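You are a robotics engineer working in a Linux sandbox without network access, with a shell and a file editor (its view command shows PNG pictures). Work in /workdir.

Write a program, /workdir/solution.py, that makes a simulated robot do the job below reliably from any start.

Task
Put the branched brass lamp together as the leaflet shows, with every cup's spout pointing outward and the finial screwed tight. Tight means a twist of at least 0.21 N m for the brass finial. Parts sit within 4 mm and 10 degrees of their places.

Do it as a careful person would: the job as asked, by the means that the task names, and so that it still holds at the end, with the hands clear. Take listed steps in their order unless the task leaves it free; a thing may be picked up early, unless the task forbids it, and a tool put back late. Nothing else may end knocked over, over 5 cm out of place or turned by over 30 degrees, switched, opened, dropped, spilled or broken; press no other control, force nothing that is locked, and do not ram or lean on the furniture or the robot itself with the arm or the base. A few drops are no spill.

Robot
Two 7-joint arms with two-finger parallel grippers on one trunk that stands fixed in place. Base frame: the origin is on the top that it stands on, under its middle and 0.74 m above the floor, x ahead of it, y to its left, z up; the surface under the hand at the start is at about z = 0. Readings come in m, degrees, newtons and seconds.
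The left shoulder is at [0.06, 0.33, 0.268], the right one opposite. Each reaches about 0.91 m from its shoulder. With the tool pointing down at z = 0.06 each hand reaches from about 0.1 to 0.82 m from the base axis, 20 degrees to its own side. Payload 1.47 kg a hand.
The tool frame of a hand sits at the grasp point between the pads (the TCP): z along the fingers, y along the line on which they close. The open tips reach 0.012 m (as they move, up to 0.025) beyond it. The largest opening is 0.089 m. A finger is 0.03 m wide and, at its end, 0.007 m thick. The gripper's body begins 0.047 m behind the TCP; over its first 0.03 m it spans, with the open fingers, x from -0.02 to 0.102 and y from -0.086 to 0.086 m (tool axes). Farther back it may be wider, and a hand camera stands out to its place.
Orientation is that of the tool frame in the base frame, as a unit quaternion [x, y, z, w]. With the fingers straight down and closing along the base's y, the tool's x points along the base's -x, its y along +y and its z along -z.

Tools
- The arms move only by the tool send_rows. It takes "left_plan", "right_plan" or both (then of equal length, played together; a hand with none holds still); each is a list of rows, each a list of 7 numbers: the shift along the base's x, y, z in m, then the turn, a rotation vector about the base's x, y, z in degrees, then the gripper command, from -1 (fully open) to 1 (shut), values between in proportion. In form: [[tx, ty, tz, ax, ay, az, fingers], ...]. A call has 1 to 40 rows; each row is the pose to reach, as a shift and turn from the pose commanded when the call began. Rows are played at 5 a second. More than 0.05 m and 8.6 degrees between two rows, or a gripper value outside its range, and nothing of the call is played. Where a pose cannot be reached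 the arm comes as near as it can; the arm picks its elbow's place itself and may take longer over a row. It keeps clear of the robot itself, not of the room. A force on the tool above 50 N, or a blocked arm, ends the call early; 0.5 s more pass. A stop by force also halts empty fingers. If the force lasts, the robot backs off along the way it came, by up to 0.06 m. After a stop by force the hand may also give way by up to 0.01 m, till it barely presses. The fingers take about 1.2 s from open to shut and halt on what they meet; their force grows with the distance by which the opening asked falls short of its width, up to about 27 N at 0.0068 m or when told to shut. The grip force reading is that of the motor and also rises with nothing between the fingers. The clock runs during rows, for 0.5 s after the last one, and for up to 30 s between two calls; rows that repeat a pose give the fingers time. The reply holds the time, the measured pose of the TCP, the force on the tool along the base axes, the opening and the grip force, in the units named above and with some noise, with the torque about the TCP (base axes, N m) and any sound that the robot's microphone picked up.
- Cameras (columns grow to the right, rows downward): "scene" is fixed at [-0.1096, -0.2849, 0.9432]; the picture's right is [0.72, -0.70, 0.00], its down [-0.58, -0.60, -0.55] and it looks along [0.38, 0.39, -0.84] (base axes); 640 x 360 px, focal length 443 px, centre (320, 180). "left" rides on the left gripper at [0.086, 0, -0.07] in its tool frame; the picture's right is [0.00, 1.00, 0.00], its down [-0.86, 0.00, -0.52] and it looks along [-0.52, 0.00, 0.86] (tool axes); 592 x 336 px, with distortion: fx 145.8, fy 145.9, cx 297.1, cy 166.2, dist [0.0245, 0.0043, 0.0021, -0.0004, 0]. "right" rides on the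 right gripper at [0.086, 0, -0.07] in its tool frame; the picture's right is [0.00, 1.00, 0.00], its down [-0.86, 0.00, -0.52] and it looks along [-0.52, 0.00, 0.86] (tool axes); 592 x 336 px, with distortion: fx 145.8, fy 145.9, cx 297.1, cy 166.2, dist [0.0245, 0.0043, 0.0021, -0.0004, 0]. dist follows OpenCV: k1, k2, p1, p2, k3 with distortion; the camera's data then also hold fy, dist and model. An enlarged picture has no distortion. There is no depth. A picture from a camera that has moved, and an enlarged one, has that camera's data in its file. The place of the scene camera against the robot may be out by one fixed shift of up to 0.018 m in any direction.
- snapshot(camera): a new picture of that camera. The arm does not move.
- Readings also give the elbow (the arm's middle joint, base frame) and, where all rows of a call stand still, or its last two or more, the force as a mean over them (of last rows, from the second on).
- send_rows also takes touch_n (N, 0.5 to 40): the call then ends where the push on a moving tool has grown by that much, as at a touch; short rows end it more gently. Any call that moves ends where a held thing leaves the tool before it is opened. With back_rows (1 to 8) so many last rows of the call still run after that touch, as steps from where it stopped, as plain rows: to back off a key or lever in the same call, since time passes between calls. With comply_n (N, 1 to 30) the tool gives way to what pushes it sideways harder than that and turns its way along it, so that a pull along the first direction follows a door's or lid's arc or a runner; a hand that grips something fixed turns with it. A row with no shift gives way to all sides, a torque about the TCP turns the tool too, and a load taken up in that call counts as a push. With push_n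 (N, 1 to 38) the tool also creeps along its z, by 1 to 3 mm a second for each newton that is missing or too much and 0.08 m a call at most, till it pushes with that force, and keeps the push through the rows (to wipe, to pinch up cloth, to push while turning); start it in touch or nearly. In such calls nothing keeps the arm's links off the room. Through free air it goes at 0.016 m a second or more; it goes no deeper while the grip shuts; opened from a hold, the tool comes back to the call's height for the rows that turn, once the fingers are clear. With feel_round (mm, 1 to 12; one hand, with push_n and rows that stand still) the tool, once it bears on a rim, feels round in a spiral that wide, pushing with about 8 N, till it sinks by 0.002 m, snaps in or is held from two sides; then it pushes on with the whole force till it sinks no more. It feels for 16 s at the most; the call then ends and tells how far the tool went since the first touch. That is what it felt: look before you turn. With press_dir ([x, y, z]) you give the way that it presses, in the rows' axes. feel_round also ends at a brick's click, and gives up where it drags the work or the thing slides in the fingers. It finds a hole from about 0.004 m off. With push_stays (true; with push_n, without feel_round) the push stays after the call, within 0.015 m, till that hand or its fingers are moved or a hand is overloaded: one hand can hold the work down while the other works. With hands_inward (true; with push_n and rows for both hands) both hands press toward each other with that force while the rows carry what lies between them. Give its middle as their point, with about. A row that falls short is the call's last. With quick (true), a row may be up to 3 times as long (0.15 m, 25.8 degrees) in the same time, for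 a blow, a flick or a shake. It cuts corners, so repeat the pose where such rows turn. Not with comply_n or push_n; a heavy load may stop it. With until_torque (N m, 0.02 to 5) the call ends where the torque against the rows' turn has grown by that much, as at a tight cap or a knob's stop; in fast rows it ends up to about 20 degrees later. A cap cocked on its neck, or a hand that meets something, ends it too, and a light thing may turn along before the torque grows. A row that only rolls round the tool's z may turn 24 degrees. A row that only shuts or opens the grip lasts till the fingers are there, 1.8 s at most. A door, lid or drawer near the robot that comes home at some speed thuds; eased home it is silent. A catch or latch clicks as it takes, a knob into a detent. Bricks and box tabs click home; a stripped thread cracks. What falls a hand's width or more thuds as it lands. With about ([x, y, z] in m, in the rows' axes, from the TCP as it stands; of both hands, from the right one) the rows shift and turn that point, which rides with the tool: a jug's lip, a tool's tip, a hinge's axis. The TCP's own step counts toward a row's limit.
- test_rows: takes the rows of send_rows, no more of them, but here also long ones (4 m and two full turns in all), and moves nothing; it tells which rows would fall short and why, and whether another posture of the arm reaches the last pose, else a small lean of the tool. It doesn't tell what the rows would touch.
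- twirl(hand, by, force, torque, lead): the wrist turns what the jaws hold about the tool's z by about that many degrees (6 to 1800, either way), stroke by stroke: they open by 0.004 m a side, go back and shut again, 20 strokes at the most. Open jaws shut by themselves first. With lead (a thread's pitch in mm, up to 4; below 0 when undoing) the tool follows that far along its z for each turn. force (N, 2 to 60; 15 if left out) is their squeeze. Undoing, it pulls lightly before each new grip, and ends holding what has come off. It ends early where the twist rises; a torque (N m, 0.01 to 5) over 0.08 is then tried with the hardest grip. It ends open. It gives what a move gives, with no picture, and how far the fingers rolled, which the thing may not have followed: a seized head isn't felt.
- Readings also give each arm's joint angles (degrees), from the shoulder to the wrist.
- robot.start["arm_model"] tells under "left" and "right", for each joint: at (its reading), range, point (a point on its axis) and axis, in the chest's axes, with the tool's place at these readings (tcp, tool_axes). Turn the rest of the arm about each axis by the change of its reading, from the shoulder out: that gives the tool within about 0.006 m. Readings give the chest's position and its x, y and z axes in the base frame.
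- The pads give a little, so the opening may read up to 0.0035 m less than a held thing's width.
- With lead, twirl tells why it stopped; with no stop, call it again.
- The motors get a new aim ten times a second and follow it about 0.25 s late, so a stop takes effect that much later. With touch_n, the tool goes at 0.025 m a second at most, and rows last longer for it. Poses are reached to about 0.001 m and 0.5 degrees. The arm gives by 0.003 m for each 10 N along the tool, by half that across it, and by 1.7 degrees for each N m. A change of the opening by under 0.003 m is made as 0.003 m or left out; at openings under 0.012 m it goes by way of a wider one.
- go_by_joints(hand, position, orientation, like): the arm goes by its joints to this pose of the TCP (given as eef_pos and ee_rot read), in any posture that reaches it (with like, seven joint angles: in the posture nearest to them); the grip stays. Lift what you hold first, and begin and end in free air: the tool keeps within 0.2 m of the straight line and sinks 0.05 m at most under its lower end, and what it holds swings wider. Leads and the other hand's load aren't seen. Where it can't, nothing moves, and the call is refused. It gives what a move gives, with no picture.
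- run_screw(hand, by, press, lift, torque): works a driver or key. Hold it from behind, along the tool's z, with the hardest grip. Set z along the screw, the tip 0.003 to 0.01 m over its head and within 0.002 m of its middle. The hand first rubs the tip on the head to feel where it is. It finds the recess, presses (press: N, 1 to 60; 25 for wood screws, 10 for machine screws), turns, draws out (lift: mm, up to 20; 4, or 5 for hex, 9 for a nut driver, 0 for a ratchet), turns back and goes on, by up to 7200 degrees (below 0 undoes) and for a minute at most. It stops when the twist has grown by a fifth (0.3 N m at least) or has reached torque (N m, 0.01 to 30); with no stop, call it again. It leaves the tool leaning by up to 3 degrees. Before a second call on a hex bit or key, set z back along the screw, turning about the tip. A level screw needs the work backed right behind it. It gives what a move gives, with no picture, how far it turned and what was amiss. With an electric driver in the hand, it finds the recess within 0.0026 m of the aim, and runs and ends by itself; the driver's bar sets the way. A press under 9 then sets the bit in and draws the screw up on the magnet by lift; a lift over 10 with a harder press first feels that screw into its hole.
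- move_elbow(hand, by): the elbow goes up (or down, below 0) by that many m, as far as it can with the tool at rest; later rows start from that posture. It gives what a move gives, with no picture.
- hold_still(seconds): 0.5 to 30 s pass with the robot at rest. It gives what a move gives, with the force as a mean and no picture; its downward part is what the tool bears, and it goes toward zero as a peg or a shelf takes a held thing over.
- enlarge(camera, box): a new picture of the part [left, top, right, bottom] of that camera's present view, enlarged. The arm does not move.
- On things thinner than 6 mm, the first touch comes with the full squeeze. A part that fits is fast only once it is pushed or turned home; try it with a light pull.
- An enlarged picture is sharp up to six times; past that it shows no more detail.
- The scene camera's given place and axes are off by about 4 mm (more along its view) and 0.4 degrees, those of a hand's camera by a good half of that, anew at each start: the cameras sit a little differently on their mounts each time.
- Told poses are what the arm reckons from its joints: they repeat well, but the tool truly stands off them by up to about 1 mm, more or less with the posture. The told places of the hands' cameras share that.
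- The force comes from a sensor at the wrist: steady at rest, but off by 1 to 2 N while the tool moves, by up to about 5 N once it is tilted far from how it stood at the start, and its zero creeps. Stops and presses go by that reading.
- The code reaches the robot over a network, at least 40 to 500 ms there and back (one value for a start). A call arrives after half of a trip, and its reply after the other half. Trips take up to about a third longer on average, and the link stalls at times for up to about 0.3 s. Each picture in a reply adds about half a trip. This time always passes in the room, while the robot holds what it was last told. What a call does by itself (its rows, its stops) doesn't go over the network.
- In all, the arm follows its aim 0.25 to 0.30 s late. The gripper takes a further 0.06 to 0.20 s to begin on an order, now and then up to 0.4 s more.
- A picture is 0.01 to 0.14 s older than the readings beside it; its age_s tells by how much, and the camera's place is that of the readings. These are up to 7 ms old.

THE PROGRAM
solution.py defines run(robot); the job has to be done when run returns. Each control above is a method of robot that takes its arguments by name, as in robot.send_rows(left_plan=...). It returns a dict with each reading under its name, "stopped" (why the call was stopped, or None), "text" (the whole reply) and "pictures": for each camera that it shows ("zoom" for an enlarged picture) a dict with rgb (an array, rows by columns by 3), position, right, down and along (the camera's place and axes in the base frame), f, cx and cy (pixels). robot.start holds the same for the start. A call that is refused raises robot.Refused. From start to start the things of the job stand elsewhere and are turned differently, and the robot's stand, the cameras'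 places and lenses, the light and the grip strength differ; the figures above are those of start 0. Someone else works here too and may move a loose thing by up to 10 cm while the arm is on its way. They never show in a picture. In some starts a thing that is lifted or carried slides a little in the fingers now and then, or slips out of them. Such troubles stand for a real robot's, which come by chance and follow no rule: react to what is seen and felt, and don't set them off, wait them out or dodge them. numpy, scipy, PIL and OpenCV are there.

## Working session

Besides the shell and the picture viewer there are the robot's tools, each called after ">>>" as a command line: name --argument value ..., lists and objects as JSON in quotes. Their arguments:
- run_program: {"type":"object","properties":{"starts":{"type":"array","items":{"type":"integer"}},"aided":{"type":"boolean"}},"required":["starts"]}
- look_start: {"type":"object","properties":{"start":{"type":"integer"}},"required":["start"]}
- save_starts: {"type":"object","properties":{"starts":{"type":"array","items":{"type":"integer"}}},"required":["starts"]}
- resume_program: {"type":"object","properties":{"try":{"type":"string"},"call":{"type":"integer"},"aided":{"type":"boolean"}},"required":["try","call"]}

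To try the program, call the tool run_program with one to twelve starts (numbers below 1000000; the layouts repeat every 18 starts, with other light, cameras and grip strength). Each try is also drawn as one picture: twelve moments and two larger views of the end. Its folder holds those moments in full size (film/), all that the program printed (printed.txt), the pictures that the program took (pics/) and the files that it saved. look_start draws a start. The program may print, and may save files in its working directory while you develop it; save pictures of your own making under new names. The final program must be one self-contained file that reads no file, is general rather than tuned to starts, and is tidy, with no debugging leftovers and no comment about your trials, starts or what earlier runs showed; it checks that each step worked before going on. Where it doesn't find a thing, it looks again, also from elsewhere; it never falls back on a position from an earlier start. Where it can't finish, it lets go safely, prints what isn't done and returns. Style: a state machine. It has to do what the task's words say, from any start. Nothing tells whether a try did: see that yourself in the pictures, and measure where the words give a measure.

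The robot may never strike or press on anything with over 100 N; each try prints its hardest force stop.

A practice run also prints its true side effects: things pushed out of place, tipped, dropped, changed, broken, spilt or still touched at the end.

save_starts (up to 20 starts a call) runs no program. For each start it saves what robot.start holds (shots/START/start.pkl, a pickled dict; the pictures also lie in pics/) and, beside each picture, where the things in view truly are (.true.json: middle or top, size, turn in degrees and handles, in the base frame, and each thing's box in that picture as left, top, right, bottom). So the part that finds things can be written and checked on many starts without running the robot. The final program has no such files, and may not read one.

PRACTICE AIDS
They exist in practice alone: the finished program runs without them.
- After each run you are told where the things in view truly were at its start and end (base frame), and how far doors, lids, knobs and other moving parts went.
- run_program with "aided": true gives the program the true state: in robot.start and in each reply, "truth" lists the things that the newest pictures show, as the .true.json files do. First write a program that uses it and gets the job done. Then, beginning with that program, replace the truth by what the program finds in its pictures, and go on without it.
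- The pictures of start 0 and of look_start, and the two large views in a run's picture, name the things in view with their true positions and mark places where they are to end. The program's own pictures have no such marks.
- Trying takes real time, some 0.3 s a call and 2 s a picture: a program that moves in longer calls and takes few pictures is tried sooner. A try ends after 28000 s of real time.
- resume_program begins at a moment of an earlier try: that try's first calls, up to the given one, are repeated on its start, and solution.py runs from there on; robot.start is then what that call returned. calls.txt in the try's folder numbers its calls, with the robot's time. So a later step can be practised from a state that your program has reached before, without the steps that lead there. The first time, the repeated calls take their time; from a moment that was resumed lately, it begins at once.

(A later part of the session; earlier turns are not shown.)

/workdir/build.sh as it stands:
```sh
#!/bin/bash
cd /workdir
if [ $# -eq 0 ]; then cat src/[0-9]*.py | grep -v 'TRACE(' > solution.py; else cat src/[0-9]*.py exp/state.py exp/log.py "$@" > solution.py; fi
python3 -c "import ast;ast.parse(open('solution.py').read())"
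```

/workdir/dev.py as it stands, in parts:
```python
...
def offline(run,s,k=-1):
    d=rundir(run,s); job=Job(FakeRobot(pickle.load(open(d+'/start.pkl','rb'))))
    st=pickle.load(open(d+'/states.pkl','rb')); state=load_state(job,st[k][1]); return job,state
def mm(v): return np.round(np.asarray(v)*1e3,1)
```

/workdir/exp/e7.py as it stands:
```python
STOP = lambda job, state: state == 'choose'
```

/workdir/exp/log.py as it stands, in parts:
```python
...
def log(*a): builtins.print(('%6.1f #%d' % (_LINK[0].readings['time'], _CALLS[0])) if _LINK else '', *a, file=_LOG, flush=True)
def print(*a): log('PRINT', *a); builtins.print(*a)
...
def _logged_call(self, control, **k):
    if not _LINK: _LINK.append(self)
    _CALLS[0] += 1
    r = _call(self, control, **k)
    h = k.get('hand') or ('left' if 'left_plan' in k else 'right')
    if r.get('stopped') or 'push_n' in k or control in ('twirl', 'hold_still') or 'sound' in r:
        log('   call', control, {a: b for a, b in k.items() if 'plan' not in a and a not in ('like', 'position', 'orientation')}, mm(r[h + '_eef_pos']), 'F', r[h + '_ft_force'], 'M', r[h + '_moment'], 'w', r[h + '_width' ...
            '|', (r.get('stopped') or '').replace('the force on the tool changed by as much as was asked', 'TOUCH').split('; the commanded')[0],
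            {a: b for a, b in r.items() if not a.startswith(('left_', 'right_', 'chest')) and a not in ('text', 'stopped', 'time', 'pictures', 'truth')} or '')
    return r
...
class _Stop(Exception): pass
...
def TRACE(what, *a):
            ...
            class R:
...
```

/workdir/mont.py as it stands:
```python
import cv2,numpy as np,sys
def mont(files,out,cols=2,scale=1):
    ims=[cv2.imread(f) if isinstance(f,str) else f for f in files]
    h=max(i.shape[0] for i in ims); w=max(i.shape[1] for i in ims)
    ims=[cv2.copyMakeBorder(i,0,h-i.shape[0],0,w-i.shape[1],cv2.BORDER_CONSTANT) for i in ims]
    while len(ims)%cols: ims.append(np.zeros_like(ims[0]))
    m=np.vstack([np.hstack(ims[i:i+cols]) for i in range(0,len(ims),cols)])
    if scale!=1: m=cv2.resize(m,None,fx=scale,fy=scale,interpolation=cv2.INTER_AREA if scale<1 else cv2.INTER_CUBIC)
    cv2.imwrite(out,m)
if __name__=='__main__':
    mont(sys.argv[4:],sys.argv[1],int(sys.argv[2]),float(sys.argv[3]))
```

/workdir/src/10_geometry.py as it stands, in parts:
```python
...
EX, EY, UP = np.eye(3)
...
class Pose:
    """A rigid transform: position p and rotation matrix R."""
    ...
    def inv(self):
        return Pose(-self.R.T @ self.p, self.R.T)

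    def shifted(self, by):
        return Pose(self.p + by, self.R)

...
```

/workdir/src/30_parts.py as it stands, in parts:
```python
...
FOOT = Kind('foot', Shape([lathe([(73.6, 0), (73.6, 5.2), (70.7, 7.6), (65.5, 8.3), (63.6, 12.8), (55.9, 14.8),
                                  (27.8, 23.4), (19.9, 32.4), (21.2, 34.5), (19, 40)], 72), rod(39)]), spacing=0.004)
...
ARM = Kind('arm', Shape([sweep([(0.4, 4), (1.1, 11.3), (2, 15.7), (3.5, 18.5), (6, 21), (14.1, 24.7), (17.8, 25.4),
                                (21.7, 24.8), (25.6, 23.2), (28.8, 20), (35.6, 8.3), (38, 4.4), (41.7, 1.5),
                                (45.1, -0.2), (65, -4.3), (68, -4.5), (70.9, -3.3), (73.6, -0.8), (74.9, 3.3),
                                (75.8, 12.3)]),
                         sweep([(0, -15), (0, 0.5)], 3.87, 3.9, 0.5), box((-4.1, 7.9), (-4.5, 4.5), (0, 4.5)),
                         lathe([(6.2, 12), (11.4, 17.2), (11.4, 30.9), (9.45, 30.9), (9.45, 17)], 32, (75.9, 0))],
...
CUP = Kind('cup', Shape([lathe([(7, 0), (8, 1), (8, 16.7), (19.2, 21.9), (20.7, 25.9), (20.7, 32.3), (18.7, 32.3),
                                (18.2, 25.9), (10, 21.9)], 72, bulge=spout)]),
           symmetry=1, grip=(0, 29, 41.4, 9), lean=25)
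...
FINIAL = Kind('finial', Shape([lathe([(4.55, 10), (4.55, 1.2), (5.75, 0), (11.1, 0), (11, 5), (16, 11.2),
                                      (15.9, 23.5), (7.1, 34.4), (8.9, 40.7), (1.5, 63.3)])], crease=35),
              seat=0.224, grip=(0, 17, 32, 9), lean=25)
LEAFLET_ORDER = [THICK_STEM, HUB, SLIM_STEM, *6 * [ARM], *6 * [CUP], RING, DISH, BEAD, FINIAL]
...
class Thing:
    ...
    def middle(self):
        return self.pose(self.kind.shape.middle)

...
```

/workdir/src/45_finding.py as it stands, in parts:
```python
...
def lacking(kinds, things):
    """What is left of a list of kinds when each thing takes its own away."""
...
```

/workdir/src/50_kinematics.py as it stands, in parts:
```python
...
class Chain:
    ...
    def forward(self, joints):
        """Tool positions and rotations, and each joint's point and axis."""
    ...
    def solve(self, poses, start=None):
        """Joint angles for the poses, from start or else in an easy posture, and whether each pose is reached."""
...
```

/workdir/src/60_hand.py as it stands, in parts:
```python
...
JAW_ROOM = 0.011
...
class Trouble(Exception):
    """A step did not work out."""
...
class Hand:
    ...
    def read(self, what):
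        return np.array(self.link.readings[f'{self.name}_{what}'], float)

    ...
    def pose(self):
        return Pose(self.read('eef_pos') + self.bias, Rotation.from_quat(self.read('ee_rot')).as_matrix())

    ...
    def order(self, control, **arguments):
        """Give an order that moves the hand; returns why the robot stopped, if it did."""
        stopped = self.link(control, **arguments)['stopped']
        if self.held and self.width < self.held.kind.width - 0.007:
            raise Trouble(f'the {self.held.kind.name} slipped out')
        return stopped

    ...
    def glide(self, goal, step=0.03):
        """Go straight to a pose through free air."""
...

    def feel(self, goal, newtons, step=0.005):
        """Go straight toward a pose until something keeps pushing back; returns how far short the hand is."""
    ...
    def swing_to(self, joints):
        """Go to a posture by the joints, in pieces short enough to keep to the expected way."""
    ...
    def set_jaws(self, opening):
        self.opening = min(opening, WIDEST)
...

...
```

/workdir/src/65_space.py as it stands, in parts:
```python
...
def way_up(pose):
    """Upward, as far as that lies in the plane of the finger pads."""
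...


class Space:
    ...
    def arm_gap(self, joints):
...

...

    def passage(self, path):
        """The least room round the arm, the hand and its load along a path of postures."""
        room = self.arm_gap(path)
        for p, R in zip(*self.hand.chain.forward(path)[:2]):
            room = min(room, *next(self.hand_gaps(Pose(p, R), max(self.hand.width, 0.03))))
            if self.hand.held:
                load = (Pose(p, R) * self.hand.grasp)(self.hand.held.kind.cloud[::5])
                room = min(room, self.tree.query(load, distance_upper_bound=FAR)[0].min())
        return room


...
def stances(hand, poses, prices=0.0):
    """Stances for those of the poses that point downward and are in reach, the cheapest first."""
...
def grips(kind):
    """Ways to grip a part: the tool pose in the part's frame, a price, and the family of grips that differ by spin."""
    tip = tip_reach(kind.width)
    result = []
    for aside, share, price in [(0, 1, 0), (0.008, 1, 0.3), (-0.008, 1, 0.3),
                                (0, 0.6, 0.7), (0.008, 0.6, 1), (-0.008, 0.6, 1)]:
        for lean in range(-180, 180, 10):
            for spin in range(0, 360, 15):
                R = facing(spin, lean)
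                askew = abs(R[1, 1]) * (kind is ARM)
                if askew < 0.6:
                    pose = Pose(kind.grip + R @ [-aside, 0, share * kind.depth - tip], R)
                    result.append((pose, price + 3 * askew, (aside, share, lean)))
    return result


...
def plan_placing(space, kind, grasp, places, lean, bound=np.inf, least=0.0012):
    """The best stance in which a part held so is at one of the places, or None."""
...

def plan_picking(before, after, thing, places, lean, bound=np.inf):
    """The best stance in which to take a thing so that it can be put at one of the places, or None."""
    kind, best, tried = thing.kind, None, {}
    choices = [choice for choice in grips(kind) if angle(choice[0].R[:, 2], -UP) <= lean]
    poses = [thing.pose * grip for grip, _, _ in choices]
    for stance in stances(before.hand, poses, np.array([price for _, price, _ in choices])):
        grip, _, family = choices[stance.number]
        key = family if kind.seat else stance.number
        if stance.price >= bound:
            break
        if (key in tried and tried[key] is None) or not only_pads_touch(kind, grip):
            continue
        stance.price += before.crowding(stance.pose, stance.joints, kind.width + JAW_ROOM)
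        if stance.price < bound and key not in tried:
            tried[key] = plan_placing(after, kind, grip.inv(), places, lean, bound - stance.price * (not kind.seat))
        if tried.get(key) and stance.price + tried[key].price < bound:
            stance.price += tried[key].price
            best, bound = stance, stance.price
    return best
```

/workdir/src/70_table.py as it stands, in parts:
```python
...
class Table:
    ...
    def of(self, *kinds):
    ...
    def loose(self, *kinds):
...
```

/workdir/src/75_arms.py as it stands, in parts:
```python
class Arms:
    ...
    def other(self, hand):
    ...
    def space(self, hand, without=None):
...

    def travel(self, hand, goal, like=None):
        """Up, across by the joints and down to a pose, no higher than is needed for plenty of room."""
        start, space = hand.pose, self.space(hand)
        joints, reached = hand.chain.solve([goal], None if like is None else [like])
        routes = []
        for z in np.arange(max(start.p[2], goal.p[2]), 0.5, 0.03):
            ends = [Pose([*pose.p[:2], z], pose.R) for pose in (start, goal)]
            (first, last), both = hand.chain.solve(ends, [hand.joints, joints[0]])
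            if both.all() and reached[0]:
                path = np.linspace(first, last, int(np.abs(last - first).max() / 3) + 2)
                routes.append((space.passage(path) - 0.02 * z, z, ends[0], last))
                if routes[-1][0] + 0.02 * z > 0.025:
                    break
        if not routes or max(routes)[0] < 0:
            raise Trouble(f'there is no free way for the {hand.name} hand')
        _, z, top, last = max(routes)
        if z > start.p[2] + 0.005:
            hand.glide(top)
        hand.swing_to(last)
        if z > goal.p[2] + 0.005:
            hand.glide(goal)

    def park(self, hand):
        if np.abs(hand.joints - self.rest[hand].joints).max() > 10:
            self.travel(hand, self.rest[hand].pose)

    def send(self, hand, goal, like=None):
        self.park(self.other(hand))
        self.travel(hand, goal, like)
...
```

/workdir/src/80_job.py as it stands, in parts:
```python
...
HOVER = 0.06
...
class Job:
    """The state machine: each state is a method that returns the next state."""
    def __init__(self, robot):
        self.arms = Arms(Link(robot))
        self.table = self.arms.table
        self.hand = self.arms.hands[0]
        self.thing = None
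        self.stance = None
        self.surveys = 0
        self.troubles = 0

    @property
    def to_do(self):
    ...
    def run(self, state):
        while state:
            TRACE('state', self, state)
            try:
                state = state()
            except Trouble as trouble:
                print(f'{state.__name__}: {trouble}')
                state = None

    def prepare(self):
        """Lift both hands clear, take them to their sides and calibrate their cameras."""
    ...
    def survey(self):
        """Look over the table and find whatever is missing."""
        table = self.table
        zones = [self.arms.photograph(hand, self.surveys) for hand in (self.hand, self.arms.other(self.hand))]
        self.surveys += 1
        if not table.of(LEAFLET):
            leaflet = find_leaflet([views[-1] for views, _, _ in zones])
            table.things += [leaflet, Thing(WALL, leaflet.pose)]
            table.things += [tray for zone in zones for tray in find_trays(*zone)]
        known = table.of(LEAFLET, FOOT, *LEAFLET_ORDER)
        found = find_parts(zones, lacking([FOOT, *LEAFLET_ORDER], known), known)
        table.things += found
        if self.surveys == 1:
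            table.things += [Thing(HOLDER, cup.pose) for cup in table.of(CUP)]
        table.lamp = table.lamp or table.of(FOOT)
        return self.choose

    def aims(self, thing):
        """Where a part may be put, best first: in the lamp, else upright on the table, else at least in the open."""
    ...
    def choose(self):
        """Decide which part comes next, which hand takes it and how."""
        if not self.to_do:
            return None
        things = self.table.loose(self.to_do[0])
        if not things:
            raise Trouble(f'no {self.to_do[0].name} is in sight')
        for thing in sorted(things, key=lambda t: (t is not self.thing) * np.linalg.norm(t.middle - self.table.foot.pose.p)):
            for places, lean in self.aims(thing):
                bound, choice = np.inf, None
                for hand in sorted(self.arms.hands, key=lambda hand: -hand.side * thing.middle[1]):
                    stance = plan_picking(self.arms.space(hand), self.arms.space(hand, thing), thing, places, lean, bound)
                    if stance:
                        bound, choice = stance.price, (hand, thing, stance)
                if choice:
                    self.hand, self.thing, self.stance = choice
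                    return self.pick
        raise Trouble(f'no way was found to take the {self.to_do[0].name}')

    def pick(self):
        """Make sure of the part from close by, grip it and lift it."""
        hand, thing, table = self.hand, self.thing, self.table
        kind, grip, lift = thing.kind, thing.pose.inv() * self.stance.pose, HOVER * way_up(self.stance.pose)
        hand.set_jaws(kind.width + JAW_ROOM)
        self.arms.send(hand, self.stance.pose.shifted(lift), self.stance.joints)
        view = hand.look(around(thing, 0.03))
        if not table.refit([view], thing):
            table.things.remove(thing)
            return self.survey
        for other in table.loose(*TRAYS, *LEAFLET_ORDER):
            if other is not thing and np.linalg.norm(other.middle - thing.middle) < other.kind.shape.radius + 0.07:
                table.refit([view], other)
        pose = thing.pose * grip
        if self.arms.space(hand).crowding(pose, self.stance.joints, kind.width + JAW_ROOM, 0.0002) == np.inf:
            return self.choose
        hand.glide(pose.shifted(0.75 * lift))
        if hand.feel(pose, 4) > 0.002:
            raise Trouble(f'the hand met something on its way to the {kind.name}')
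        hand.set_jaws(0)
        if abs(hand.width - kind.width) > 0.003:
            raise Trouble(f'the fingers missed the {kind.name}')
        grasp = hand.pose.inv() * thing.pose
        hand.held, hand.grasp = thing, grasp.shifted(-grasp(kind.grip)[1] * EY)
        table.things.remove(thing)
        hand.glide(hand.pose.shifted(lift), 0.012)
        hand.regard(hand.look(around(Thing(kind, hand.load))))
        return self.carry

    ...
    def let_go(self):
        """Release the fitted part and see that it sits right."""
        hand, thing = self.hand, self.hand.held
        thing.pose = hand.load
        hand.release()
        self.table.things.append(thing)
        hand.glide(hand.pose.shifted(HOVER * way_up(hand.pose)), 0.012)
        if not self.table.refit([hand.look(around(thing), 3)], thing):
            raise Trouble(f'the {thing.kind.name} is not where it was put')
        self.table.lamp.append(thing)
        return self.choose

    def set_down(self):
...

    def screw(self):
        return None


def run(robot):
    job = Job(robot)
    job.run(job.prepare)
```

```bash
cd /workdir; cat > t17.py <<'E'
from dev import *
run=sys.argv[1]; verbose=len(sys.argv)>3
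def desc(s): return 'p%.1f lean %3.0f az %4.0f q %s'%(s.price,np.degrees(np.arcsin(-s.pose.R[2,0])),s.pose.yaw,np.round(s.joints).astype(int))
for s in eval(sys.argv[2]):
    job,_=offline(run,s); T=job.table; print('start',s); n=0; t00=time.time(); worst=0; downs=0
    while job.to_do and n<40:
        n+=1; t0=time.time()
        if not T.loose(job.to_do[0]): break
        try: job.choose()
        except Trouble as e: print('  TROUBLE',e,[(mm(t.middle),round(t.pose.tilt),round(t.pose.yaw)) for t in T.loose(job.to_do[0])]); T.things.remove(T.loose(job.to_do[0])[0]); break
        h,t,st=job.hand,job.thing,job.stance; k=t.kind; g=st.pose.inv()*t.pose; T.things.remove(t); t1=time.time()
        pl=plan_placing(job.arms.space(h),k,g,T.places(k),k.lean+6,least=.0004); where='lamp'; was=(mm(t.middle).astype(int),round(t.pose.tilt))
        if not pl:
            for i,(places,lean) in enumerate(list(job.aims(t))[1:]):
                pl=plan_placing(job.arms.space(h),k,g,places,180,least=.0004); where='down%d'%i
                if pl: break
            downs+=1
        if not pl: print('NO PLACE'); break
        t.pose=pl.pose*g; T.things.append(t)
        if where=='lamp': T.lamp.append(t)
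        if verbose or st.price>6: print('  %-10s %-5s %4.1fs'%(k.name,h.name,t1-t0),*was,desc(st),mm(g(k.grip)),'->',where,mm(t.middle).astype(int) if where!='lamp' else '',desc(pl))
    print('  done',len(T.lamp),'downs',downs,'%.0fs'%(time.time()-t00))
E
python3 t17.py 011 0, 1
```

```text
start 0
  thick stem left   4.5s [433 321  28] 0 p2.3 lean  40 az   45 q [-14  27   2 117  21  72  20] [ 0.   0.  13.7] -> lamp  p1.2 lean  40 az   -0 q [ 27  16   1 127  18  74  17]
  hub        left   3.9s [436 416  13] 0 p4.3 lean  40 az   -0 q [ -9  34  -1 105  -6  80  -6] [ 8.   0.  17.7] -> lamp  p1.7 lean  40 az   15 q [ 24   6   0 131  24  77  26]
  slim stem  left   4.0s [436 507  32] 0 p1.5 lean  40 az    0 q [-17  37  -2  97 -11  85 -13] [-8.   0.  13.7] -> lamp  p0.5 lean  40 az    0 q [ 27   7   0 122  17  88  21]
  arm        right  0.5s [456 229  16] 9 p0.6 lean -10 az  163 q [  47   45    4   85   14   47 -121] [ 0.   0.  15.9] -> lamp  p0.2 lean -10 az   15 q [ 72  22  -2 103 -10  50  62]
  arm        left   0.3s [437 -16  17] 7 p0.4 lean  10 az  -91 q [ 52  21  -3 122 -16  41 -30] [-0.   0.  15.9] -> lamp  p0.1 lean  10 az   15 q [ 44  -3   0 133  10  55  53]
  arm        left   0.3s [ 335 -281   34] 3 p0.3 lean   9 az   -6 q [60 46  2 77  8 61 51] [-0.   0.  15.9] -> lamp  p0.2 lean  10 az -105 q [ 40  -2   0 133 -11  54 -58]
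  arm        left   2.9s [424 597  13] 90 p2.1 lean  -0 az  -10 q [-43  21   1 125   5  38 -57] [-0.   0.  19.5] -> down1 [131 -87  11] p0.5 lean   0 az -150 q [ 77  17   0 133   0  30 -73]
  arm        left   3.4s [131 -87  11] 90 p1.6 lean   0 az -150 q [ 77  17   0 133   0  30 -73] [-0.   0.  19.5] -> down1 [ 131 -207   11] p0.4 lean   0 az  -60 q [ 80  26   0 118   0  36  20]
  arm        right  1.1s [ 131 -207   11] 90 p5.6 lean  40 az  120 q [ 84  -1   0 160 -26  58 -14] [ 8.   0.  19.5] -> down0 [131 -27  19] p1.7 lean -50 az -128 q [  75   35    1  108    8   87 -165]
  arm        right  0.4s [131 -27  19] 7 p1.9 lean  18 az   43 q [ 78   8   0 140   7  51  30] [-8.   0.  15.9] -> lamp  p0.3 lean  20 az   60 q [70 28  0 91  3 81 10]
  arm        left   2.0s [346 613   9] 90 p5.2 lean  40 az   47 q [-46  41   1  94   7  85   1] [ 8.   0.  19.5] -> down0 [131 563  19] p1.5 lean -50 az  172 q [-46  18  -2 138 -33  70 154]
  arm        left   0.2s [131 563  19] 6 p1.0 lean  20 az   -2 q [-65  -3   0 155 -22  45 -48] [ 0.   0.  15.9] -> lamp  p0.2 lean  20 az  -45 q [ 28  -2   0 132  -6  70 -14]
  TROUBLE no way was found to take the arm [(array([ 237.8, -292.4,   13.5]), 97, 157)]
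  done 9 downs 4 27s
```

```bash
cd /workdir; python3 - <<'E'
p='/workdir/src/80_job.py'; s=open(p).read()
s=s.replace('''                    stance = plan_picking(self.arms.space(hand), self.arms.space(hand, thing), thing, places, lean, bound)
                    if stance:
                        bound, choice = stance.price, (hand, thing, stance)
''','''                    extra = 0.3 * (hand is not self.hand) + 4 * max(-hand.side * thing.middle[1], 0)
                    stance = plan_picking(self.arms.space(hand), self.arms.space(hand, thing), thing, places, lean,
                                          bound - extra)
                    if stance:
                        bound, choice = stance.price + extra, (hand, thing, stance)
''')
open(p,'w').write(s)
E
echo "" > exp/e7.py; ./build.sh exp/e7.py
```

```text
(no output)
```

>>> run_program --starts '[4,7,9]' --aided true

```text
start 4: the program ran to its end; ended at 359 s after 228 calls; force stops 0; side effects: none; picture: runs/012_start4/film.png
truly, at the start (base frame, m): brass lamp foot middle [0.309, 0.018, 0.118], turned -90.0 degrees; thick brass stem middle [0.366, 0.202, 0.029], turned -96.0 degrees; brass hub middle [0.38, 0.296, 0.014], turned -96.0 degrees; slim brass stem middle [0.39, 0.385, 0.034], turned -96.0 degrees; wide brass ring middle [0.261, 0.206, 0.011], turned -96.0 degrees; brass oil dish middle [0.36, -0.173, 0.016], turned -93.0 degrees; small brass bead middle [0.371, -0.279, 0.012], turned -93.0 degrees; lamp arm middle [0.175, -0.307, 0.032], turned -67.0 degrees; oil cup middle [0.196, -0.209, 0.02], turned -3.0 degrees; lamp arm middle [0.246, -0.314, 0.034], turned -93.0 degrees; oil cup middle [0.2, -0.136, 0.02], turned -3.0 degrees; lamp arm middle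 [0.431, -0.415, 0.018], turned 14.0 degrees; oil cup middle [0.265, -0.178, 0.02], turned -3.0 degrees; lamp arm middle [0.216, 0.387, 0.034], turned 84.0 degrees; oil cup middle [0.2, 0.286, 0.02], turned -6.0 degrees; lamp arm middle [0.361, 0.401, 0.013], turned 63.0 degrees
truly, at the end (base frame, m): brass lamp foot middle [0.309, 0.018, 0.118], turned -90.0 degrees; thick brass stem middle [0.31, 0.017, 0.065], turned -22.0 degrees; brass hub middle [0.309, 0.017, 0.1], turned -30.0 degrees; slim brass stem middle [0.309, 0.017, 0.14], turned -99.0 degrees; wide brass ring middle [0.261, 0.206, 0.011], turned -96.0 degrees; brass oil dish middle [0.36, -0.173, 0.016], turned -93.0 degrees; small brass bead middle [0.371, -0.279, 0.012], turned -93.0 degrees; lamp arm middle [0.175, -0.307, 0.032], turned -67.0 degrees; oil cup middle [0.196, -0.209, 0.02], turned -3.0 degrees; lamp arm middle [0.363, -0.014, 0.116], turned -30.0 degrees; oil cup middle [0.2, -0.136, 0.02], turned -3.0 degrees; lamp arm middle [0.431, -0.415, 0.018], turned 14.0 degrees; oil cup middle [0.265, -0.178, 0.02], turned -3.0 degrees; lamp arm middle [0.216, 0.387, 0.034], turned 84.0 degrees; oil cup middle [0.2, 0.286, 0.02], turned -6.0 degrees; lamp arm middle [0.361, 0.401, 0.013], turned 63.0 degrees
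pick: there is no free way for the left hand

start 7: the program ran to its end; ended at 160 s after 139 calls; force stops 0; side effects: none; picture: runs/012_start7/film.png
truly, at the start (base frame, m): brass lamp foot middle [0.357, 0.094, 0.118], turned -85.0 degrees; thick brass stem middle [0.435, 0.27, 0.029], turned -90.0 degrees; brass hub middle [0.438, 0.365, 0.014], turned -90.0 degrees; slim brass stem middle [0.438, 0.455, 0.034], turned -90.0 degrees; wide brass ring middle [0.33, 0.262, 0.011], turned -90.0 degrees; brass oil dish middle [0.398, -0.115, 0.016], turned -81.0 degrees; small brass bead middle [0.431, -0.216, 0.012], turned -81.0 degrees; lamp arm middle [0.267, -0.284, 0.034], turned -81.0 degrees; oil cup middle [0.246, -0.185, 0.02], turned 9.0 degrees; lamp arm middle [0.316, -0.276, 0.034], turned -81.0 degrees; oil cup middle [0.234, -0.113, 0.02], turned 9.0 degrees; lamp arm middle [0.52, -0.221, 0.009], turned -100.0 degrees; oil cup middle [0.306, -0.14, 0.02], turned 9.0 degrees; lamp arm middle [0.267, 0.471, 0.035], turned -93.0 degrees; oil cup middle [0.26, 0.335, 0.02], turned 0.0 degrees; lamp arm middle [0.176, 0.451, 0.018], turned -131.0 degrees
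truly, at the end (base frame, m): brass lamp foot middle [0.357, 0.094, 0.118], turned -85.0 degrees; thick brass stem middle [0.356, 0.094, 0.065], turned -74.0 degrees; brass hub middle [0.437, 0.366, 0.014], turned -90.0 degrees; slim brass stem middle [0.438, 0.455, 0.034], turned -90.0 degrees; wide brass ring middle [0.33, 0.262, 0.011], turned -90.0 degrees; brass oil dish middle [0.398, -0.115, 0.016], turned -81.0 degrees; small brass bead middle [0.431, -0.216, 0.012], turned -81.0 degrees; lamp arm middle [0.267, -0.284, 0.034], turned -81.0 degrees; oil cup middle [0.246, -0.185, 0.02], turned 9.0 degrees; lamp arm middle [0.316, -0.276, 0.034], turned -81.0 degrees; oil cup middle [0.234, -0.113, 0.02], turned 9.0 degrees; lamp arm middle [0.52, -0.221, 0.009], turned -100.0 degrees; oil cup middle [0.306, -0.14, 0.02], turned 9.0 degrees; lamp arm middle [0.267, 0.471, 0.035], turned -93.0 degrees; oil cup middle [0.26, 0.335, 0.02], turned 0.0 degrees; lamp arm middle [0.176, 0.451, 0.018], turned -131.0 degrees
pick: the hub slipped out

start 9: the program ran to its end; ended at 240 s after 189 calls; force stops 0; side effects: none; picture: runs/012_start9/film.png
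truly, at the start (base frame, m): brass lamp foot middle [0.327, 0.071, 0.118], turned -74.0 degrees; thick brass stem middle [0.435, 0.241, 0.029], turned -93.0 degrees; brass hub middle [0.443, 0.336, 0.014], turned -93.0 degrees; slim brass stem middle [0.448, 0.426, 0.034], turned -93.0 degrees; wide brass ring middle [0.329, 0.239, 0.011], turned -93.0 degrees; brass oil dish middle [0.426, -0.142, 0.016], turned -90.0 degrees; small brass bead middle [0.442, -0.247, 0.012], turned -90.0 degrees; lamp arm middle [0.205, -0.246, 0.018], turned -95.0 degrees; oil cup middle [0.265, -0.188, 0.02], turned 0.0 degrees; lamp arm middle [0.291, -0.361, 0.028], turned -167.0 degrees; oil cup middle [0.265, -0.115, 0.02], turned 0.0 degrees; lamp arm middle [0.4, -0.415, 0.018], turned 13.0 degrees; oil cup middle [0.332, -0.153, 0.02], turned 0.0 degrees; lamp arm middle [0.274, 0.417, 0.034], turned 87.0 degrees; oil cup middle [0.264, 0.316, 0.02], turned -3.0 degrees; lamp arm middle [0.2, 0.475, 0.019], turned 161.0 degrees
truly, at the end (base frame, m): brass lamp foot middle [0.327, 0.071, 0.118], turned -74.0 degrees; thick brass stem middle [0.327, 0.071, 0.065], turned -18.0 degrees; brass hub middle [0.327, 0.071, 0.1], turned -31.0 degrees; slim brass stem middle [0.327, 0.071, 0.14], turned -93.0 degrees; wide brass ring middle [0.329, 0.239, 0.011], turned -93.0 degrees; brass oil dish middle [0.426, -0.142, 0.016], turned -90.0 degrees; small brass bead middle [0.442, -0.247, 0.012], turned -90.0 degrees; lamp arm middle [0.205, -0.246, 0.018], turned -95.0 degrees; oil cup middle [0.265, -0.188, 0.02], turned 0.0 degrees; lamp arm middle [0.291, -0.361, 0.028], turned -167.0 degrees; oil cup middle [0.265, -0.115, 0.02], turned 0.0 degrees; lamp arm middle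 [0.4, -0.415, 0.018], turned 13.0 degrees; oil cup middle [0.332, -0.153, 0.02], turned 0.0 degrees; lamp arm middle [0.274, 0.417, 0.034], turned 87.0 degrees; oil cup middle [0.264, 0.316, 0.02], turned -3.0 degrees; lamp arm middle [0.2, 0.475, 0.019], turned 161.0 degrees
pick: there is no free way for the right hand
```

```bash
cd /workdir; grep -v " find " runs/012_start4/log.txt | cut -c1-230 | sed 's/stopped in row/row/; s/(left hand)//; s/(right hand)//' | tail -n +3; echo; tail -n 6 runs/012_start7/log.txt | cut -c1-400; tail -n 3 runs/012_start9/log.txt | cut -c1-200
```

```text
  96.0 #96 STATE choose left None 1 cpu 16.5 
  96.0 #96 STATE pick left thick stem 1 cpu 3.4 price 2.1 lean 39 az -60 q [ 35.  23.  -2. 124. -17.  70. -15.] at [368.2 200.7  27.6] tilt 1
 132.1 #105    fit thick stem [10] found 0.97 n 184 [366.7 202.6  28.9] moved [-1.5  1.9  1.3] [0.4 0.4 0.5]
 132.1 #105    fit tray [10] found 0.96 n 167 [293.4 312.1  12.2] moved [-0.7  2.2 -0.6] [-0.4 -0.2  0.1]
 132.1 #105    fit hub [10] found 0.99 n 200 [380.1 298.3  12.8] moved [-2.2  3.4  0.1] [ 0.   0.1 -0.2]
 142.8 #110    regard thick stem 11 found 0.97 n 116 grip [-0.4  0.  14.7] moved [-0.2  0.   0.3] [ 0.  -0.7  0.2] w 39.4
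 142.8 #110 STATE carry left thick stem 1 cpu 0.5 
 150.4 #113 STATE thread left thick stem 1 cpu 0.2 price 1.1 lean 39 az 15 q [ 32.  21.   2. 120.  30.  69.  31.]
 151.9 #116    regard thick stem 12 found 0.98 n 116 grip [-0.7 -0.  15. ] moved [-0.3 -0.1  0.3] [-0.1  0.4 -0. ] w 39.4
 154.8 #119    regard thick stem 13 found 0.97 n 117 grip [-0.8  0.  15.1] moved [-0.1  0.1  0.1] [ 0.1 -0.2  0.1] w 39.4
 154.8 #119    fit tip of the rod [12, 13] found 0.86 n 181 [309.9  17.9 220.6] moved [-1.5  0.7 -0.2] [-0. -0.  0.]
 161.3 #122    entry off [ -0.6  -0.1 190. ] [ 0.4  0.2 -0.1] short -0.0 F [-0.8  0.  -4. ] M [-0.01 -0.07  0.01]
 171.4 #124    call send_rows {'touch_n': 3} [319.4  20.1  77.9] F [-0.4, 0.2, -4.3] M [-0.05, -0.01, 0.01] w 0.0394 | row 3 : TOUCH {"left joints allow a turn about the tool's z of": [270.0, -150.0], 'stoppe
 173.2 #125    call send_rows {'touch_n': 3} [319.   19.9  74.3] F [-0.5, 0.0, -4.1] M [-0.03, -0.04, 0.0] w 0.0394 | row 4 : TOUCH {"left joints allow a turn about the tool's z of": [270.0, -150.0], 'stopped
 174.5 #126    call send_rows {'touch_n': 3} [318.8  19.8  74.4] F [-0.7, 0.1, -3.9] M [-0.04, -0.07, 0.0] w 0.0394 | row 2 : TOUCH {"left joints allow a turn about the tool's z of": [270.0, -150.0], 'stopped
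 174.5 #126    seated off [-1.   0.3  0.3] [0.4 0.2 0. ] short -0.0 F [-0.7  0.1 -3.9] M [-0.04 -0.07  0.  ]
 174.5 #126 STATE let_go left thick stem 1 cpu 0.3 
 178.3 #130    fit thick stem [14] found 0.94 n 174 [310.6  17.8  65. ] moved [ 1.5 -0.1 -0.4] [-0.5 -0.5  1.1]
 178.3 #130 STATE choose left thick stem 2 cpu 0.1 
 178.3 #130 STATE pick left hub 2 cpu 6.2 price 5.0 lean 40 az -67 q [ 25.  17.  -2. 135. -29.  62. -22.] at [380.1 298.3  12.8] tilt 0
 196.8 #136    fit hub [15] found 0.98 n 249 [380.2 297.1  13.7] moved [ 0.  -1.2  0.9] [0.2 0.1 0.3]
 196.8 #136    fit tray [15] found 0.96 n 148 [292.5 312.1  12.5] moved [-0.9 -0.   0.3] [ 0.  -0.  -0.5]
 196.8 #136    fit slim stem [15] found 0.97 n 58 [390.5 386.6  33.7] moved [-1.6  1.8  0.4] [-0.   0.  -0.3]
 196.8 #136    fit arm [15] found 0.88 n 127 [362.3 401.3  12.7] moved [-1.4  0.4  0. ] [ 0.2 -0.7  1.1]
 206.1 #141    regard hub 16 found 0.90 n 118 grip [ 8.  -0.1 17.9] moved [-0.2 -0.1 -0.1] [-0.1  0.5  0.1] w 58.1
 206.1 #141 STATE carry left hub 2 cpu 0.6 
 213.8 #144 STATE thread left hub 2 cpu 0.3 price 1.5 lean 40 az -0 q [ 36.  20.   1. 112.  23.  82.  27.]
 215.3 #147    regard hub 17 found 0.94 n 134 grip [ 8.2  0.  17.6] moved [ 0.2  0.1 -0.3] [-0.3 -0.3 -0.2] w 58.1
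 218.5 #150    regard hub 18 found 0.93 n 135 grip [ 8.1 -0.  17.7] moved [-0.1 -0.   0.1] [ 0.2 -0.1  0.1] w 58.1
 218.5 #150    fit tip of the rod [17, 18] found 0.87 n 188 [309.7  18.2 220.5] moved [-0.2  0.3 -0.2] [-0. -0. -0.]
 224.8 #153    entry off [ -0.2   0.1 139.5] [-0.1 -0.  -0. ] short -0.6 F [-0.2 -0.3 -4. ] M [ 0.02  0.01 -0.05]
 232.7 #155    call send_rows {'touch_n': 3} [314.   17.1 125.6] F [0.8, -0.2, -4.2] M [0.03, 0.05, -0.06] w 0.0581 | row 3 : TOUCH {"left joints allow a turn about the tool's z of": [210.0, -150.0], 'stopped
 234.6 #156    call send_rows {'touch_n': 3} [313.9  17.4 120.4] F [0.9, 0.3, -3.9] M [-0.05, 0.05, -0.02] w 0.0581 | row 5 : TOUCH {"left joints allow a turn about the tool's z of": [210.0, -150.0], 'stopped
 236.0 #157    call send_rows {'touch_n': 3} [314.1  17.  120.5] F [0.5, 0.2, -3.8] M [-0.01, -0.01, -0.05] w 0.0581 | row 2 : TOUCH {"left joints allow a turn about the tool's z of": [210.0, -150.0], 'stoppe
 236.0 #157    seated off [-0.3 -0.   0.2] [-0.1 -0.2 -0. ] short -0.6 F [ 0.5  0.2 -3.8] M [-0.01 -0.01 -0.05]
 236.0 #157 STATE let_go left hub 2 cpu 0.3 
 239.8 #160    fit hub [19] found 1.00 n 232 [309.   17.1  99.8] moved [-0.5 -1.  -0.4] [-0.1 -0.1 -0.1]
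 239.8 #160 STATE choose left hub 3 cpu 0.1 
 239.8 #160 STATE pick left slim stem 3 cpu 3.4 price 1.4 lean 40 az -1 q [ -6.  25.  -0. 116.  -4.  79.  -5.] at [390.5 386.6  33.7] tilt 0
 253.8 #165    fit slim stem [20] found 0.97 n 147 [391.  385.8  34.4] moved [ 0.5 -0.8  0.7] [-0.   0.   0.2]
 253.8 #165    fit tray [20] found 0.97 n 172 [292.7 311.1  12.4] moved [ 0.2 -0.9 -0.1] [ 0.1 -0.1  0.6]
 253.8 #165    fit arm [20] found 0.91 n 117 [362. 402.  13.] moved [-0.3  0.7  0.3] [ 1.  -0.6 -1.3]
 262.8 #170    regard slim stem 21 found 0.97 n 117 grip [-8.2 -0.1 14.2] moved [-0.  -0.1  0.5] [0.2 0.  0.4] w 31.6
 262.8 #170 STATE carry left slim stem 3 cpu 0.4 
 268.8 #172 STATE thread left slim stem 3 cpu 0.1 price 0.5 lean 40 az 0 q [ 35.  17.   1. 108.  23.  88.  29.]
 271.0 #175    regard slim stem 22 found 0.98 n 116 grip [-7.6 -0.1 13.9] moved [ 0.6  0.  -0.3] [ 0.2 -0.6  0.3] w 31.3
 273.9 #178    regard slim stem 23 found 0.99 n 116 grip [-7.8 -0.1 14.1] moved [-0.2 -0.   0.2] [0.2 0.2 0. ] w 31.3
 273.9 #178    fit tip of the rod [22, 23] found 0.86 n 180 [309.8  17.9 220.2] moved [ 0.  -0.3 -0.6] [-0. -0.  0.]
 280.2 #181    entry off [  0.2   0.  119.9] [-0.  -0.1 -0.2] short -0.1 F [-0.3  0.1 -2.9] M [-0.03  0.04 -0.02]
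 288.0 #183    call send_rows {'touch_n': 3} [324.1  17.4 163. ] F [-0.5, -0.5, -2.3] M [0.0, 0.01, -0.04] w 0.0313 | row 6 : TOUCH {"left joints allow a turn about the tool's z of": [210.0, -150.0], 'stopped
 289.4 #184    call send_rows {'touch_n': 3} [323.9  17.6 163.2] F [-0.2, 0.1, -2.9] M [-0.01, 0.01, -0.03] w 0.0313 | row 3 : TOUCH {"left joints allow a turn about the tool's z of": [210.0, -150.0], 'stoppe
 289.4 #184    seated off [-0.6  0.2  0.2] [ 0.1 -0.1  0.2] short -0.1 F [-0.2  0.1 -2.9] M [-0.01  0.01 -0.03]
 289.4 #184 STATE let_go left slim stem 3 cpu 0.2 
 293.0 #187    fit slim stem [24] found 0.99 n 135 [309.9  17.8 140.3] moved [ 0.8 -0.2  0.4] [-0.3 -0.  -0.1]
 293.0 #187 STATE choose left slim stem 4 cpu 0.1 
 293.0 #187 STATE pick right arm 4 cpu 0.3 price 1.4 lean 20 az -3 q [ -5. -21.   0. 166.  -1.  55.  -1.] at [ 244.7 -315.2   34.6] tilt 0
 308.1 #194    fit arm [25] found 0.94 n 176 [ 244.5 -314.1   34.9] moved [-0.2  1.2  0.3] [-0.1 -0.1  0.3]
 308.1 #194    fit tray [25] found 1.00 n 110 [ 282.6 -249.3   12.7] moved [ 0.4  1.2 -0. ] [-0.  -0.  -0.1]
 308.1 #194    fit arm [25] found 0.97 n 183 [ 172.6 -307.6   30.9] moved [-0.3  0.8 -0.5] [-0.7 -1.7  0.1]
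 316.7 #199    regard arm 26 found 0.95 n 189 grip [-0.2 -0.1 16.9] moved [-0.2 -0.1  0.6] [0.5 0.3 0.3] w 22.8
 316.7 #199 STATE carry right arm 4 cpu 0.3 
 324.0 #202 STATE plug right arm 4 cpu 0.1 price 0.1 lean 20 az 61 q [ 46.  17.  -0. 107.  -6.  76. -13.]
 324.0 #206    fit foot [27] found 0.98 n 94 [308.7  16.2 118.2] moved [-0.3 -2.1 -0. ] [0.1 0.1 0. ]
 329.0 #209    regard arm 28 found 0.95 n 189 grip [ 0.  -0.  16.7] moved [ 0.2  0.1 -0.2] [-0.1 -0.1 -0.2] w 22.8
 329.0 #209    fit hub [28] found 0.98 n 208 [307.7  15.2  99.3] moved [-0.9  0.2 -0.4] [ 0.   0.  -0.1]
 331.8 #214    regard arm 29 found 0.97 n 190 grip [ 0.2  0.  16.4] moved [ 0.2  0.1 -0.3] [-0.2 -0.2  0. ] w 22.8
 331.8 #214    fit hub [28, 29] found 0.98 n 381 [307.7  15.2  99.7] moved [ 0.  -0.   0.4] [ 0.1 -0.   0. ]
 338.9 #217    call send_rows {'touch_n': 2.5} [394.  -27.1 160.4] F [0.9, 0.6, -1.0] M [-0.03, 0.03, -0.05] w 0.0228 | row 5 : TOUCH {"right joints allow a turn about the tool's z of": [190.0, -170.0], 'sto
 340.4 #218    entry off [0.1 0.2 9.3] [-0.   0.1 -0. ] short 0.2 F [ 0.9  0.8 -1.2] M [-0.08  0.05 -0.04]
 343.6 #220    call send_rows {'touch_n': 3} [394.  -27.1 149.6] F [0.8, -0.3, -0.2] M [0.01, 0.06, -0.01] w 0.0228 | row 5 : TOUCH {"right joints allow a turn about the tool's z of": [190.0, -170.0], 'stopp
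 344.9 #221    call send_rows {'touch_n': 3} [394.1 -27.  149.4] F [0.5, -0.1, 0.2] M [-0.04, 0.12, 0.02] w 0.0228 | row 3 : TOUCH {"right joints allow a turn about the tool's z of": [190.0, -170.0], 'stoppe
 344.9 #221    seated off [0.1 0.5 0.9] [ 0.1  0.1 -0. ] short 0.2 F [ 0.5 -0.1  0.2] M [-0.04  0.12  0.02]
 344.9 #221 STATE let_go right arm 4 cpu 0.5 
 349.0 #224    fit arm [30] found 0.96 n 174 [362.7 -15.4 117.1] moved [ 1.5 -0.4 -1.5] [1.  2.2 0.3]
 349.0 #224 STATE choose right arm 5 cpu 0.1 
 349.0 #224 STATE pick left arm 5 cpu 0.3 price 1.0 lean 20 az 20 q [68. 46.  7. 82. 21. 46. 81.] at [ 172.6 -307.6   30.9] tilt 6
 358.3 #228 PRINT pick: there is no free way for the left hand

 138.0 #129 STATE pick left hub 2 cpu 4.7 price 4.5 lean 40 az -0 q [ -4.  33.  -0. 107.  -3.  80.  -3.] at [437.2 368.4  12.8] tilt 0
 151.1 #135    fit hub [15] found 0.99 n 252 [437.3 365.9  13.4] moved [ 0.1 -2.5  0.6] [0.1 0.  0.4]
 151.1 #135    fit tray [15] found 0.98 n 137 [348.7 371.   12.4] moved [-0.4 -1.3  0.2] [-0.   0.  -0.1]
 151.1 #135    fit slim stem [15] found 0.99 n 92 [437.8 455.8  33.6] moved [0.  0.5 0.4] [ 0.1 -0.   0.7]
 159.6 #139    call send_rows {} [441.9 365.6  93.7] F [-0.2, -1.0, -0.8] M [0.09, 0.05, -0.06] w 0.0461 | stopped in row 7 (left hand): the held thing left the tool {"left joints allow a turn about the tool's z of": [230.0, -240.0], 'stopped in row 7 (left hand)': 'the held thing left the tool; the commanded pose is now the measured one'}
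 159.6 #139 PRINT pick: the hub slipped out
 230.6 #185 STATE choose left slim stem 4 cpu 0.1 
 230.6 #185 STATE pick right arm 4 cpu 1.3 price 2.9 lean -20 az 100 q [ 73.  48.   3.  82.   8.  32. -31.] at [191.1 376.2  23.3] tilt 2
 240.5 #189 PRINT pick: there is no free way for the right hand
```

```bash
cd /workdir; python3 - <<'E'
p='/workdir/exp/log.py'; s=open(p).read()
s=s.replace("not a.startswith(('left_', 'right_', 'chest'))","not a.startswith(('left', 'right', 'chest', 'stopped'))").replace(".split('; the commanded')[0],",".split('; the commanded')[0].replace('stopped in ', '').replace(' (left hand)', '').replace(' (right hand)', ''),")
open(p,'w').write(s)
E
cat >> dev.py <<'E'
def put(hand,joints):
    p,R=hand.chain.forward(joints)[:2]; r=hand.link.readings; hand.bias=np.zeros(3)
    r[hand.name+'_joint angles']=list(joints); r[hand.name+'_eef_pos']=p[0]; r[hand.name+'_ee_rot']=Rotation.from_matrix(R[0]).as_quat()
E
cat > t18.py <<'E'
from dev import *
for s in (4,9):
    job,st=offline('012',s); h=job.hand; put(h,job.arms.rest[h].joints); sp=job.arms.space(h); goal=job.stance.pose.shifted(.06*UP); start=h.pose
    joints,reached=h.chain.solve([goal],[job.stance.joints]); print(reached)
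    for z in np.arange(.4,.5,.03):
        ends=[Pose([*p.p[:2],z],p.R) for p in (start,goal)]
        (a,b),ok=h.chain.solve(ends,[h.joints,joints[0]]); path=np.linspace(a,b,12)
        print(z,ok,b.round(),[round(sp.passage(q[None])*1e3) for q in path],[round(sp.arm_gap(q[None])*1e3) for q in path])
E
python3 t18.py
```

```text
[ True]
0.4 [ True False] [ 70.  58.  11.   6.  10. 107. 102.] [30, 30, 30, 10, -10, -6, -3, 16, 30, 30, 30, 4] [478, 497, 97, 47, 15, 8, 20, 50, 105, 196, 96, 4]
0.43000000000000005 [ True False] [ 70.  57.  14.   2.   8. 110. 104.] [30, 30, 30, 16, -6, -10, -1, 24, 30, 30, 30, 6] [484, 496, 99, 51, 23, 14, 30, 63, 118, 194, 96, 6]
0.4600000000000001 [ True False] [ 70.  55.  14.   2.   8. 111. 107.] [30, 30, 30, 21, -3, 0, 5, 30, 30, 30, 30, 11] [492, 495, 105, 59, 33, 26, 39, 73, 125, 198, 99, 11]
0.4900000000000001 [ True False] [ 70.  53.  14.   2.   8. 112. 111.] [30, 30, 30, 25, 7, 3, 14, 30, 30, 30, 30, 16] [497, 494, 110, 64, 39, 35, 48, 83, 303, 203, 105, 16]
[ True]
0.4 [ True False] [ 74.  57.   3.   8.   4.  96. -23.] [30, 30, 30, 30, 10, 3, 16, 30, 30, 30, 30, -20] [478, 497, 493, 96, 61, 49, 54, 86, 307, 193, 82, -20]
0.43000000000000005 [ True False] [ 74.  56.   4.   5.   3.  99. -22.] [30, 30, 30, 30, 14, 5, 22, 30, 30, 30, 30, -19] [484, 497, 492, 102, 68, 57, 65, 97, 306, 193, 84, -19]
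0.4600000000000001 [ True False] [ 74.  54.   4.   5.   3. 100. -21.] [30, 30, 30, 30, 20, 16, 29, 30, 30, 30, 30, -16] [492, 496, 491, 107, 77, 65, 74, 106, 307, 196, 88, -16]
0.4900000000000001 [ True False] [ 74.  53.   4.   5.   3. 102. -20.] [30, 30, 30, 30, 30, 18, 30, 30, 30, 30, 30, -9] [497, 494, 488, 114, 84, 74, 84, 117, 308, 200, 92, -9]
```

```bash
cd /workdir; python3 - <<'E'
p='/workdir/src/75_arms.py'; s=open(p).read()
a=s.index('    def travel('); b=s.index('    def park(')
s=s[:a]+'''    def travel(self, hand, goal, like=None):
        """Up, across by the joints and down to a pose, no higher than is needed for plenty of room."""
        start, space = hand.pose, self.space(hand)
        joints, reached = hand.chain.solve([goal], None if like is None else [like])
        if not reached[0]:
            raise Trouble(f'the {hand.name} hand cannot reach its goal')
        heights = max(start.p[2], goal.p[2]) + 0.03 * np.arange(-12, 12)
        best = (0.002, None)
        for z, (top, first), (over, last) in zip(heights, space.ladder(start, hand.joints, heights),
                                                 space.ladder(goal, joints[0], heights)):
            if best[0] > 0.024 or z < heights[12] or z > 0.5:
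                continue
            drawn_in = np.r_[(first[0] + last[0]) / 2, -25, 0, 110, 0, 95, (first[6] + last[6]) / 2]
            for postures in ([last], [drawn_in, last]):
                room = space.passage([first, *postures])
                if room > best[0] + 0.001 and best[0] <= 0.024:
                    best = (room, (top, postures, over))
        if not best[1]:
            raise Trouble(f'there is no free way for the {hand.name} hand')
        top, postures, over = best[1]
        if top.p[2] > start.p[2] + 0.003:
            hand.glide(top)
        for posture in postures:
            hand.swing_to(posture)
        if over.p[2] > goal.p[2] + 0.003:
            hand.glide(goal)

'''+s[b:]
open(p,'w').write(s)

p='/workdir/src/65_space.py'; s=open(p).read()
s=s.replace('''    def passage(self, path):
        """The least room round the arm, the hand and its load along a path of postures."""
        room = self.arm_gap(path)
''','''    def ladder(self, pose, joints, heights):
        """For each height, the pose raised to it or as near to it as the arm can go, with its joint angles."""
        for z in heights:
            raised = Pose([*pose.p[:2], z], pose.R)
            if 0 < z - pose.p[2] < 0.04:
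                found, reached = self.hand.chain.solve([raised], [joints])
                if reached[0] and found[0, 3] > 30 and self.arm_gap(found) > 0.005:
                    pose, joints = raised, found[0]
            yield pose, joints

    def passage(self, postures):
        """The least room round the arm, the hand and its load on the way through some postures."""
        path = np.vstack([np.linspace(a, b, int(np.abs(b - a).max() / 3) + 2) for a, b in zip(postures, postures[1:])])
        room = self.arm_gap(path)
''')
s=s.replace('''def plan_picking(before, after, thing, places, lean, bound=np.inf):''','''def plan_picking(before, after, thing, places, lean, failed, bound):''')
s=s.replace('''    for stance in stances(before.hand, poses, np.array([price for _, price, _ in choices])):
''','''    prices = np.array([price for _, price, _ in choices])
    for pose in failed:
        prices += [2 * (np.linalg.norm(pose.p - other.p) < 0.03 and np.trace(pose.R.T @ other.R) > 2.8) for other in poses]
    for stance in stances(before.hand, poses, prices):
''')
s=s.replace("                if askew < 0.6:","                if askew < 0.6 and not (kind is FINIAL and aside and not lean):")
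open(p,'w').write(s)

p='/workdir/src/30_parts.py'; s=open(p).read()
s=s.replace("grip=(0, 17, 32, 9), lean=25)","grip=(0, 17, 32, 9), lean=1)")
open(p,'w').write(s)

p='/workdir/src/60_hand.py'; s=open(p).read()
s=s.replace('''        if self.held and self.width < self.held.kind.width - 0.007:
            raise Trouble(f'the {self.held.kind.name} slipped out')
''','''        if self.held and (self.width < self.held.kind.width - 0.007 or 'left the tool' in (stopped or '')):
            raise Trouble(f'the {self.held.kind.name} slipped')
''')
open(p,'w').write(s)

p='/workdir/src/80_job.py'; s=open(p).read()
s=s.replace('''                print(f'{state.__name__}: {trouble}')
                state = None
''','''                print(f'{state.__name__}: {trouble}')
                self.troubles += 1
                state = self.recover if self.troubles < 5 else None
''')
s=s.replace("        self.troubles = 0\n","        self.troubles = 0\n        self.failed = []\n")
s=s.replace('''                                          bound - extra)''','''                                          self.failed, bound - extra)''')
s=s.replace('''        self.table.lamp.append(thing)
''','''        self.table.lamp.append(thing)
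        self.troubles, self.failed = 0, []
''')
s=s.replace('''        hand.set_jaws(kind.width + JAW_ROOM)
        self.arms.send(hand, self.stance''','''        self.failed.append(self.stance.pose)
        hand.set_jaws(kind.width + JAW_ROOM)
        self.arms.send(hand, self.stance''')
s=s.replace('''        table.lamp = table.lamp or table.of(FOOT)
        return self.choose
''','''        table.lamp = table.lamp or table.of(FOOT)
        return self.carry if self.hand.held else self.choose
''')
s=s.replace('''        if not things:
            raise Trouble(f'no {self.to_do[0].name} is in sight')
''','''        if not things:
            raise Trouble(f'no {self.to_do[0].name} is in sight')
''')
s=s.replace('''    def screw(self):
        return None
''','''    def screw(self):
        hand = self.hand
        for _ in range(4):
            reply = hand.link('twirl', hand=hand.name, by=1800, force=20, torque=0.3, lead=1.25)
            TRACE('twirl', reply['text'])
        return None

    def recover(self):
        """Get clear after a trouble, and go on with the part in the hand or else look for what is missing."""
        hand = self.hand
        hand.link('hold_still', seconds=1)
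        if hand.held and hand.width < hand.held.kind.width - 0.007:
            hand.held = None
        if not hand.held:
            hand.set_jaws(max(hand.width, self.thing.kind.width if self.thing else 0) + JAW_ROOM)
        if hand.pose.p[2] < 0.3:
            hand.feel(hand.pose.shifted(HOVER * way_up(hand.pose)), 10)
        if hand.held:
            return self.carry
        return self.survey if lacking(self.to_do[:1], self.table.loose(*LEAFLET_ORDER)) else self.choose
''')
open(p,'w').write(s)
E
cat > exp/e7.py <<'E'
_run2 = run
def run(robot):
    foot = [t for t in robot.start['truth'] if 'foot' in t['name']][0]['centre']
    if abs(foot[1] - 0.094) < 0.002:
        Job.to_do = property(lambda self: [k for k in lacking(LEAFLET_ORDER, self.table.lamp) if k not in (ARM, CUP)])
    _run2(robot)
E
./build.sh exp/e7.py
```

```text
(no output)
```

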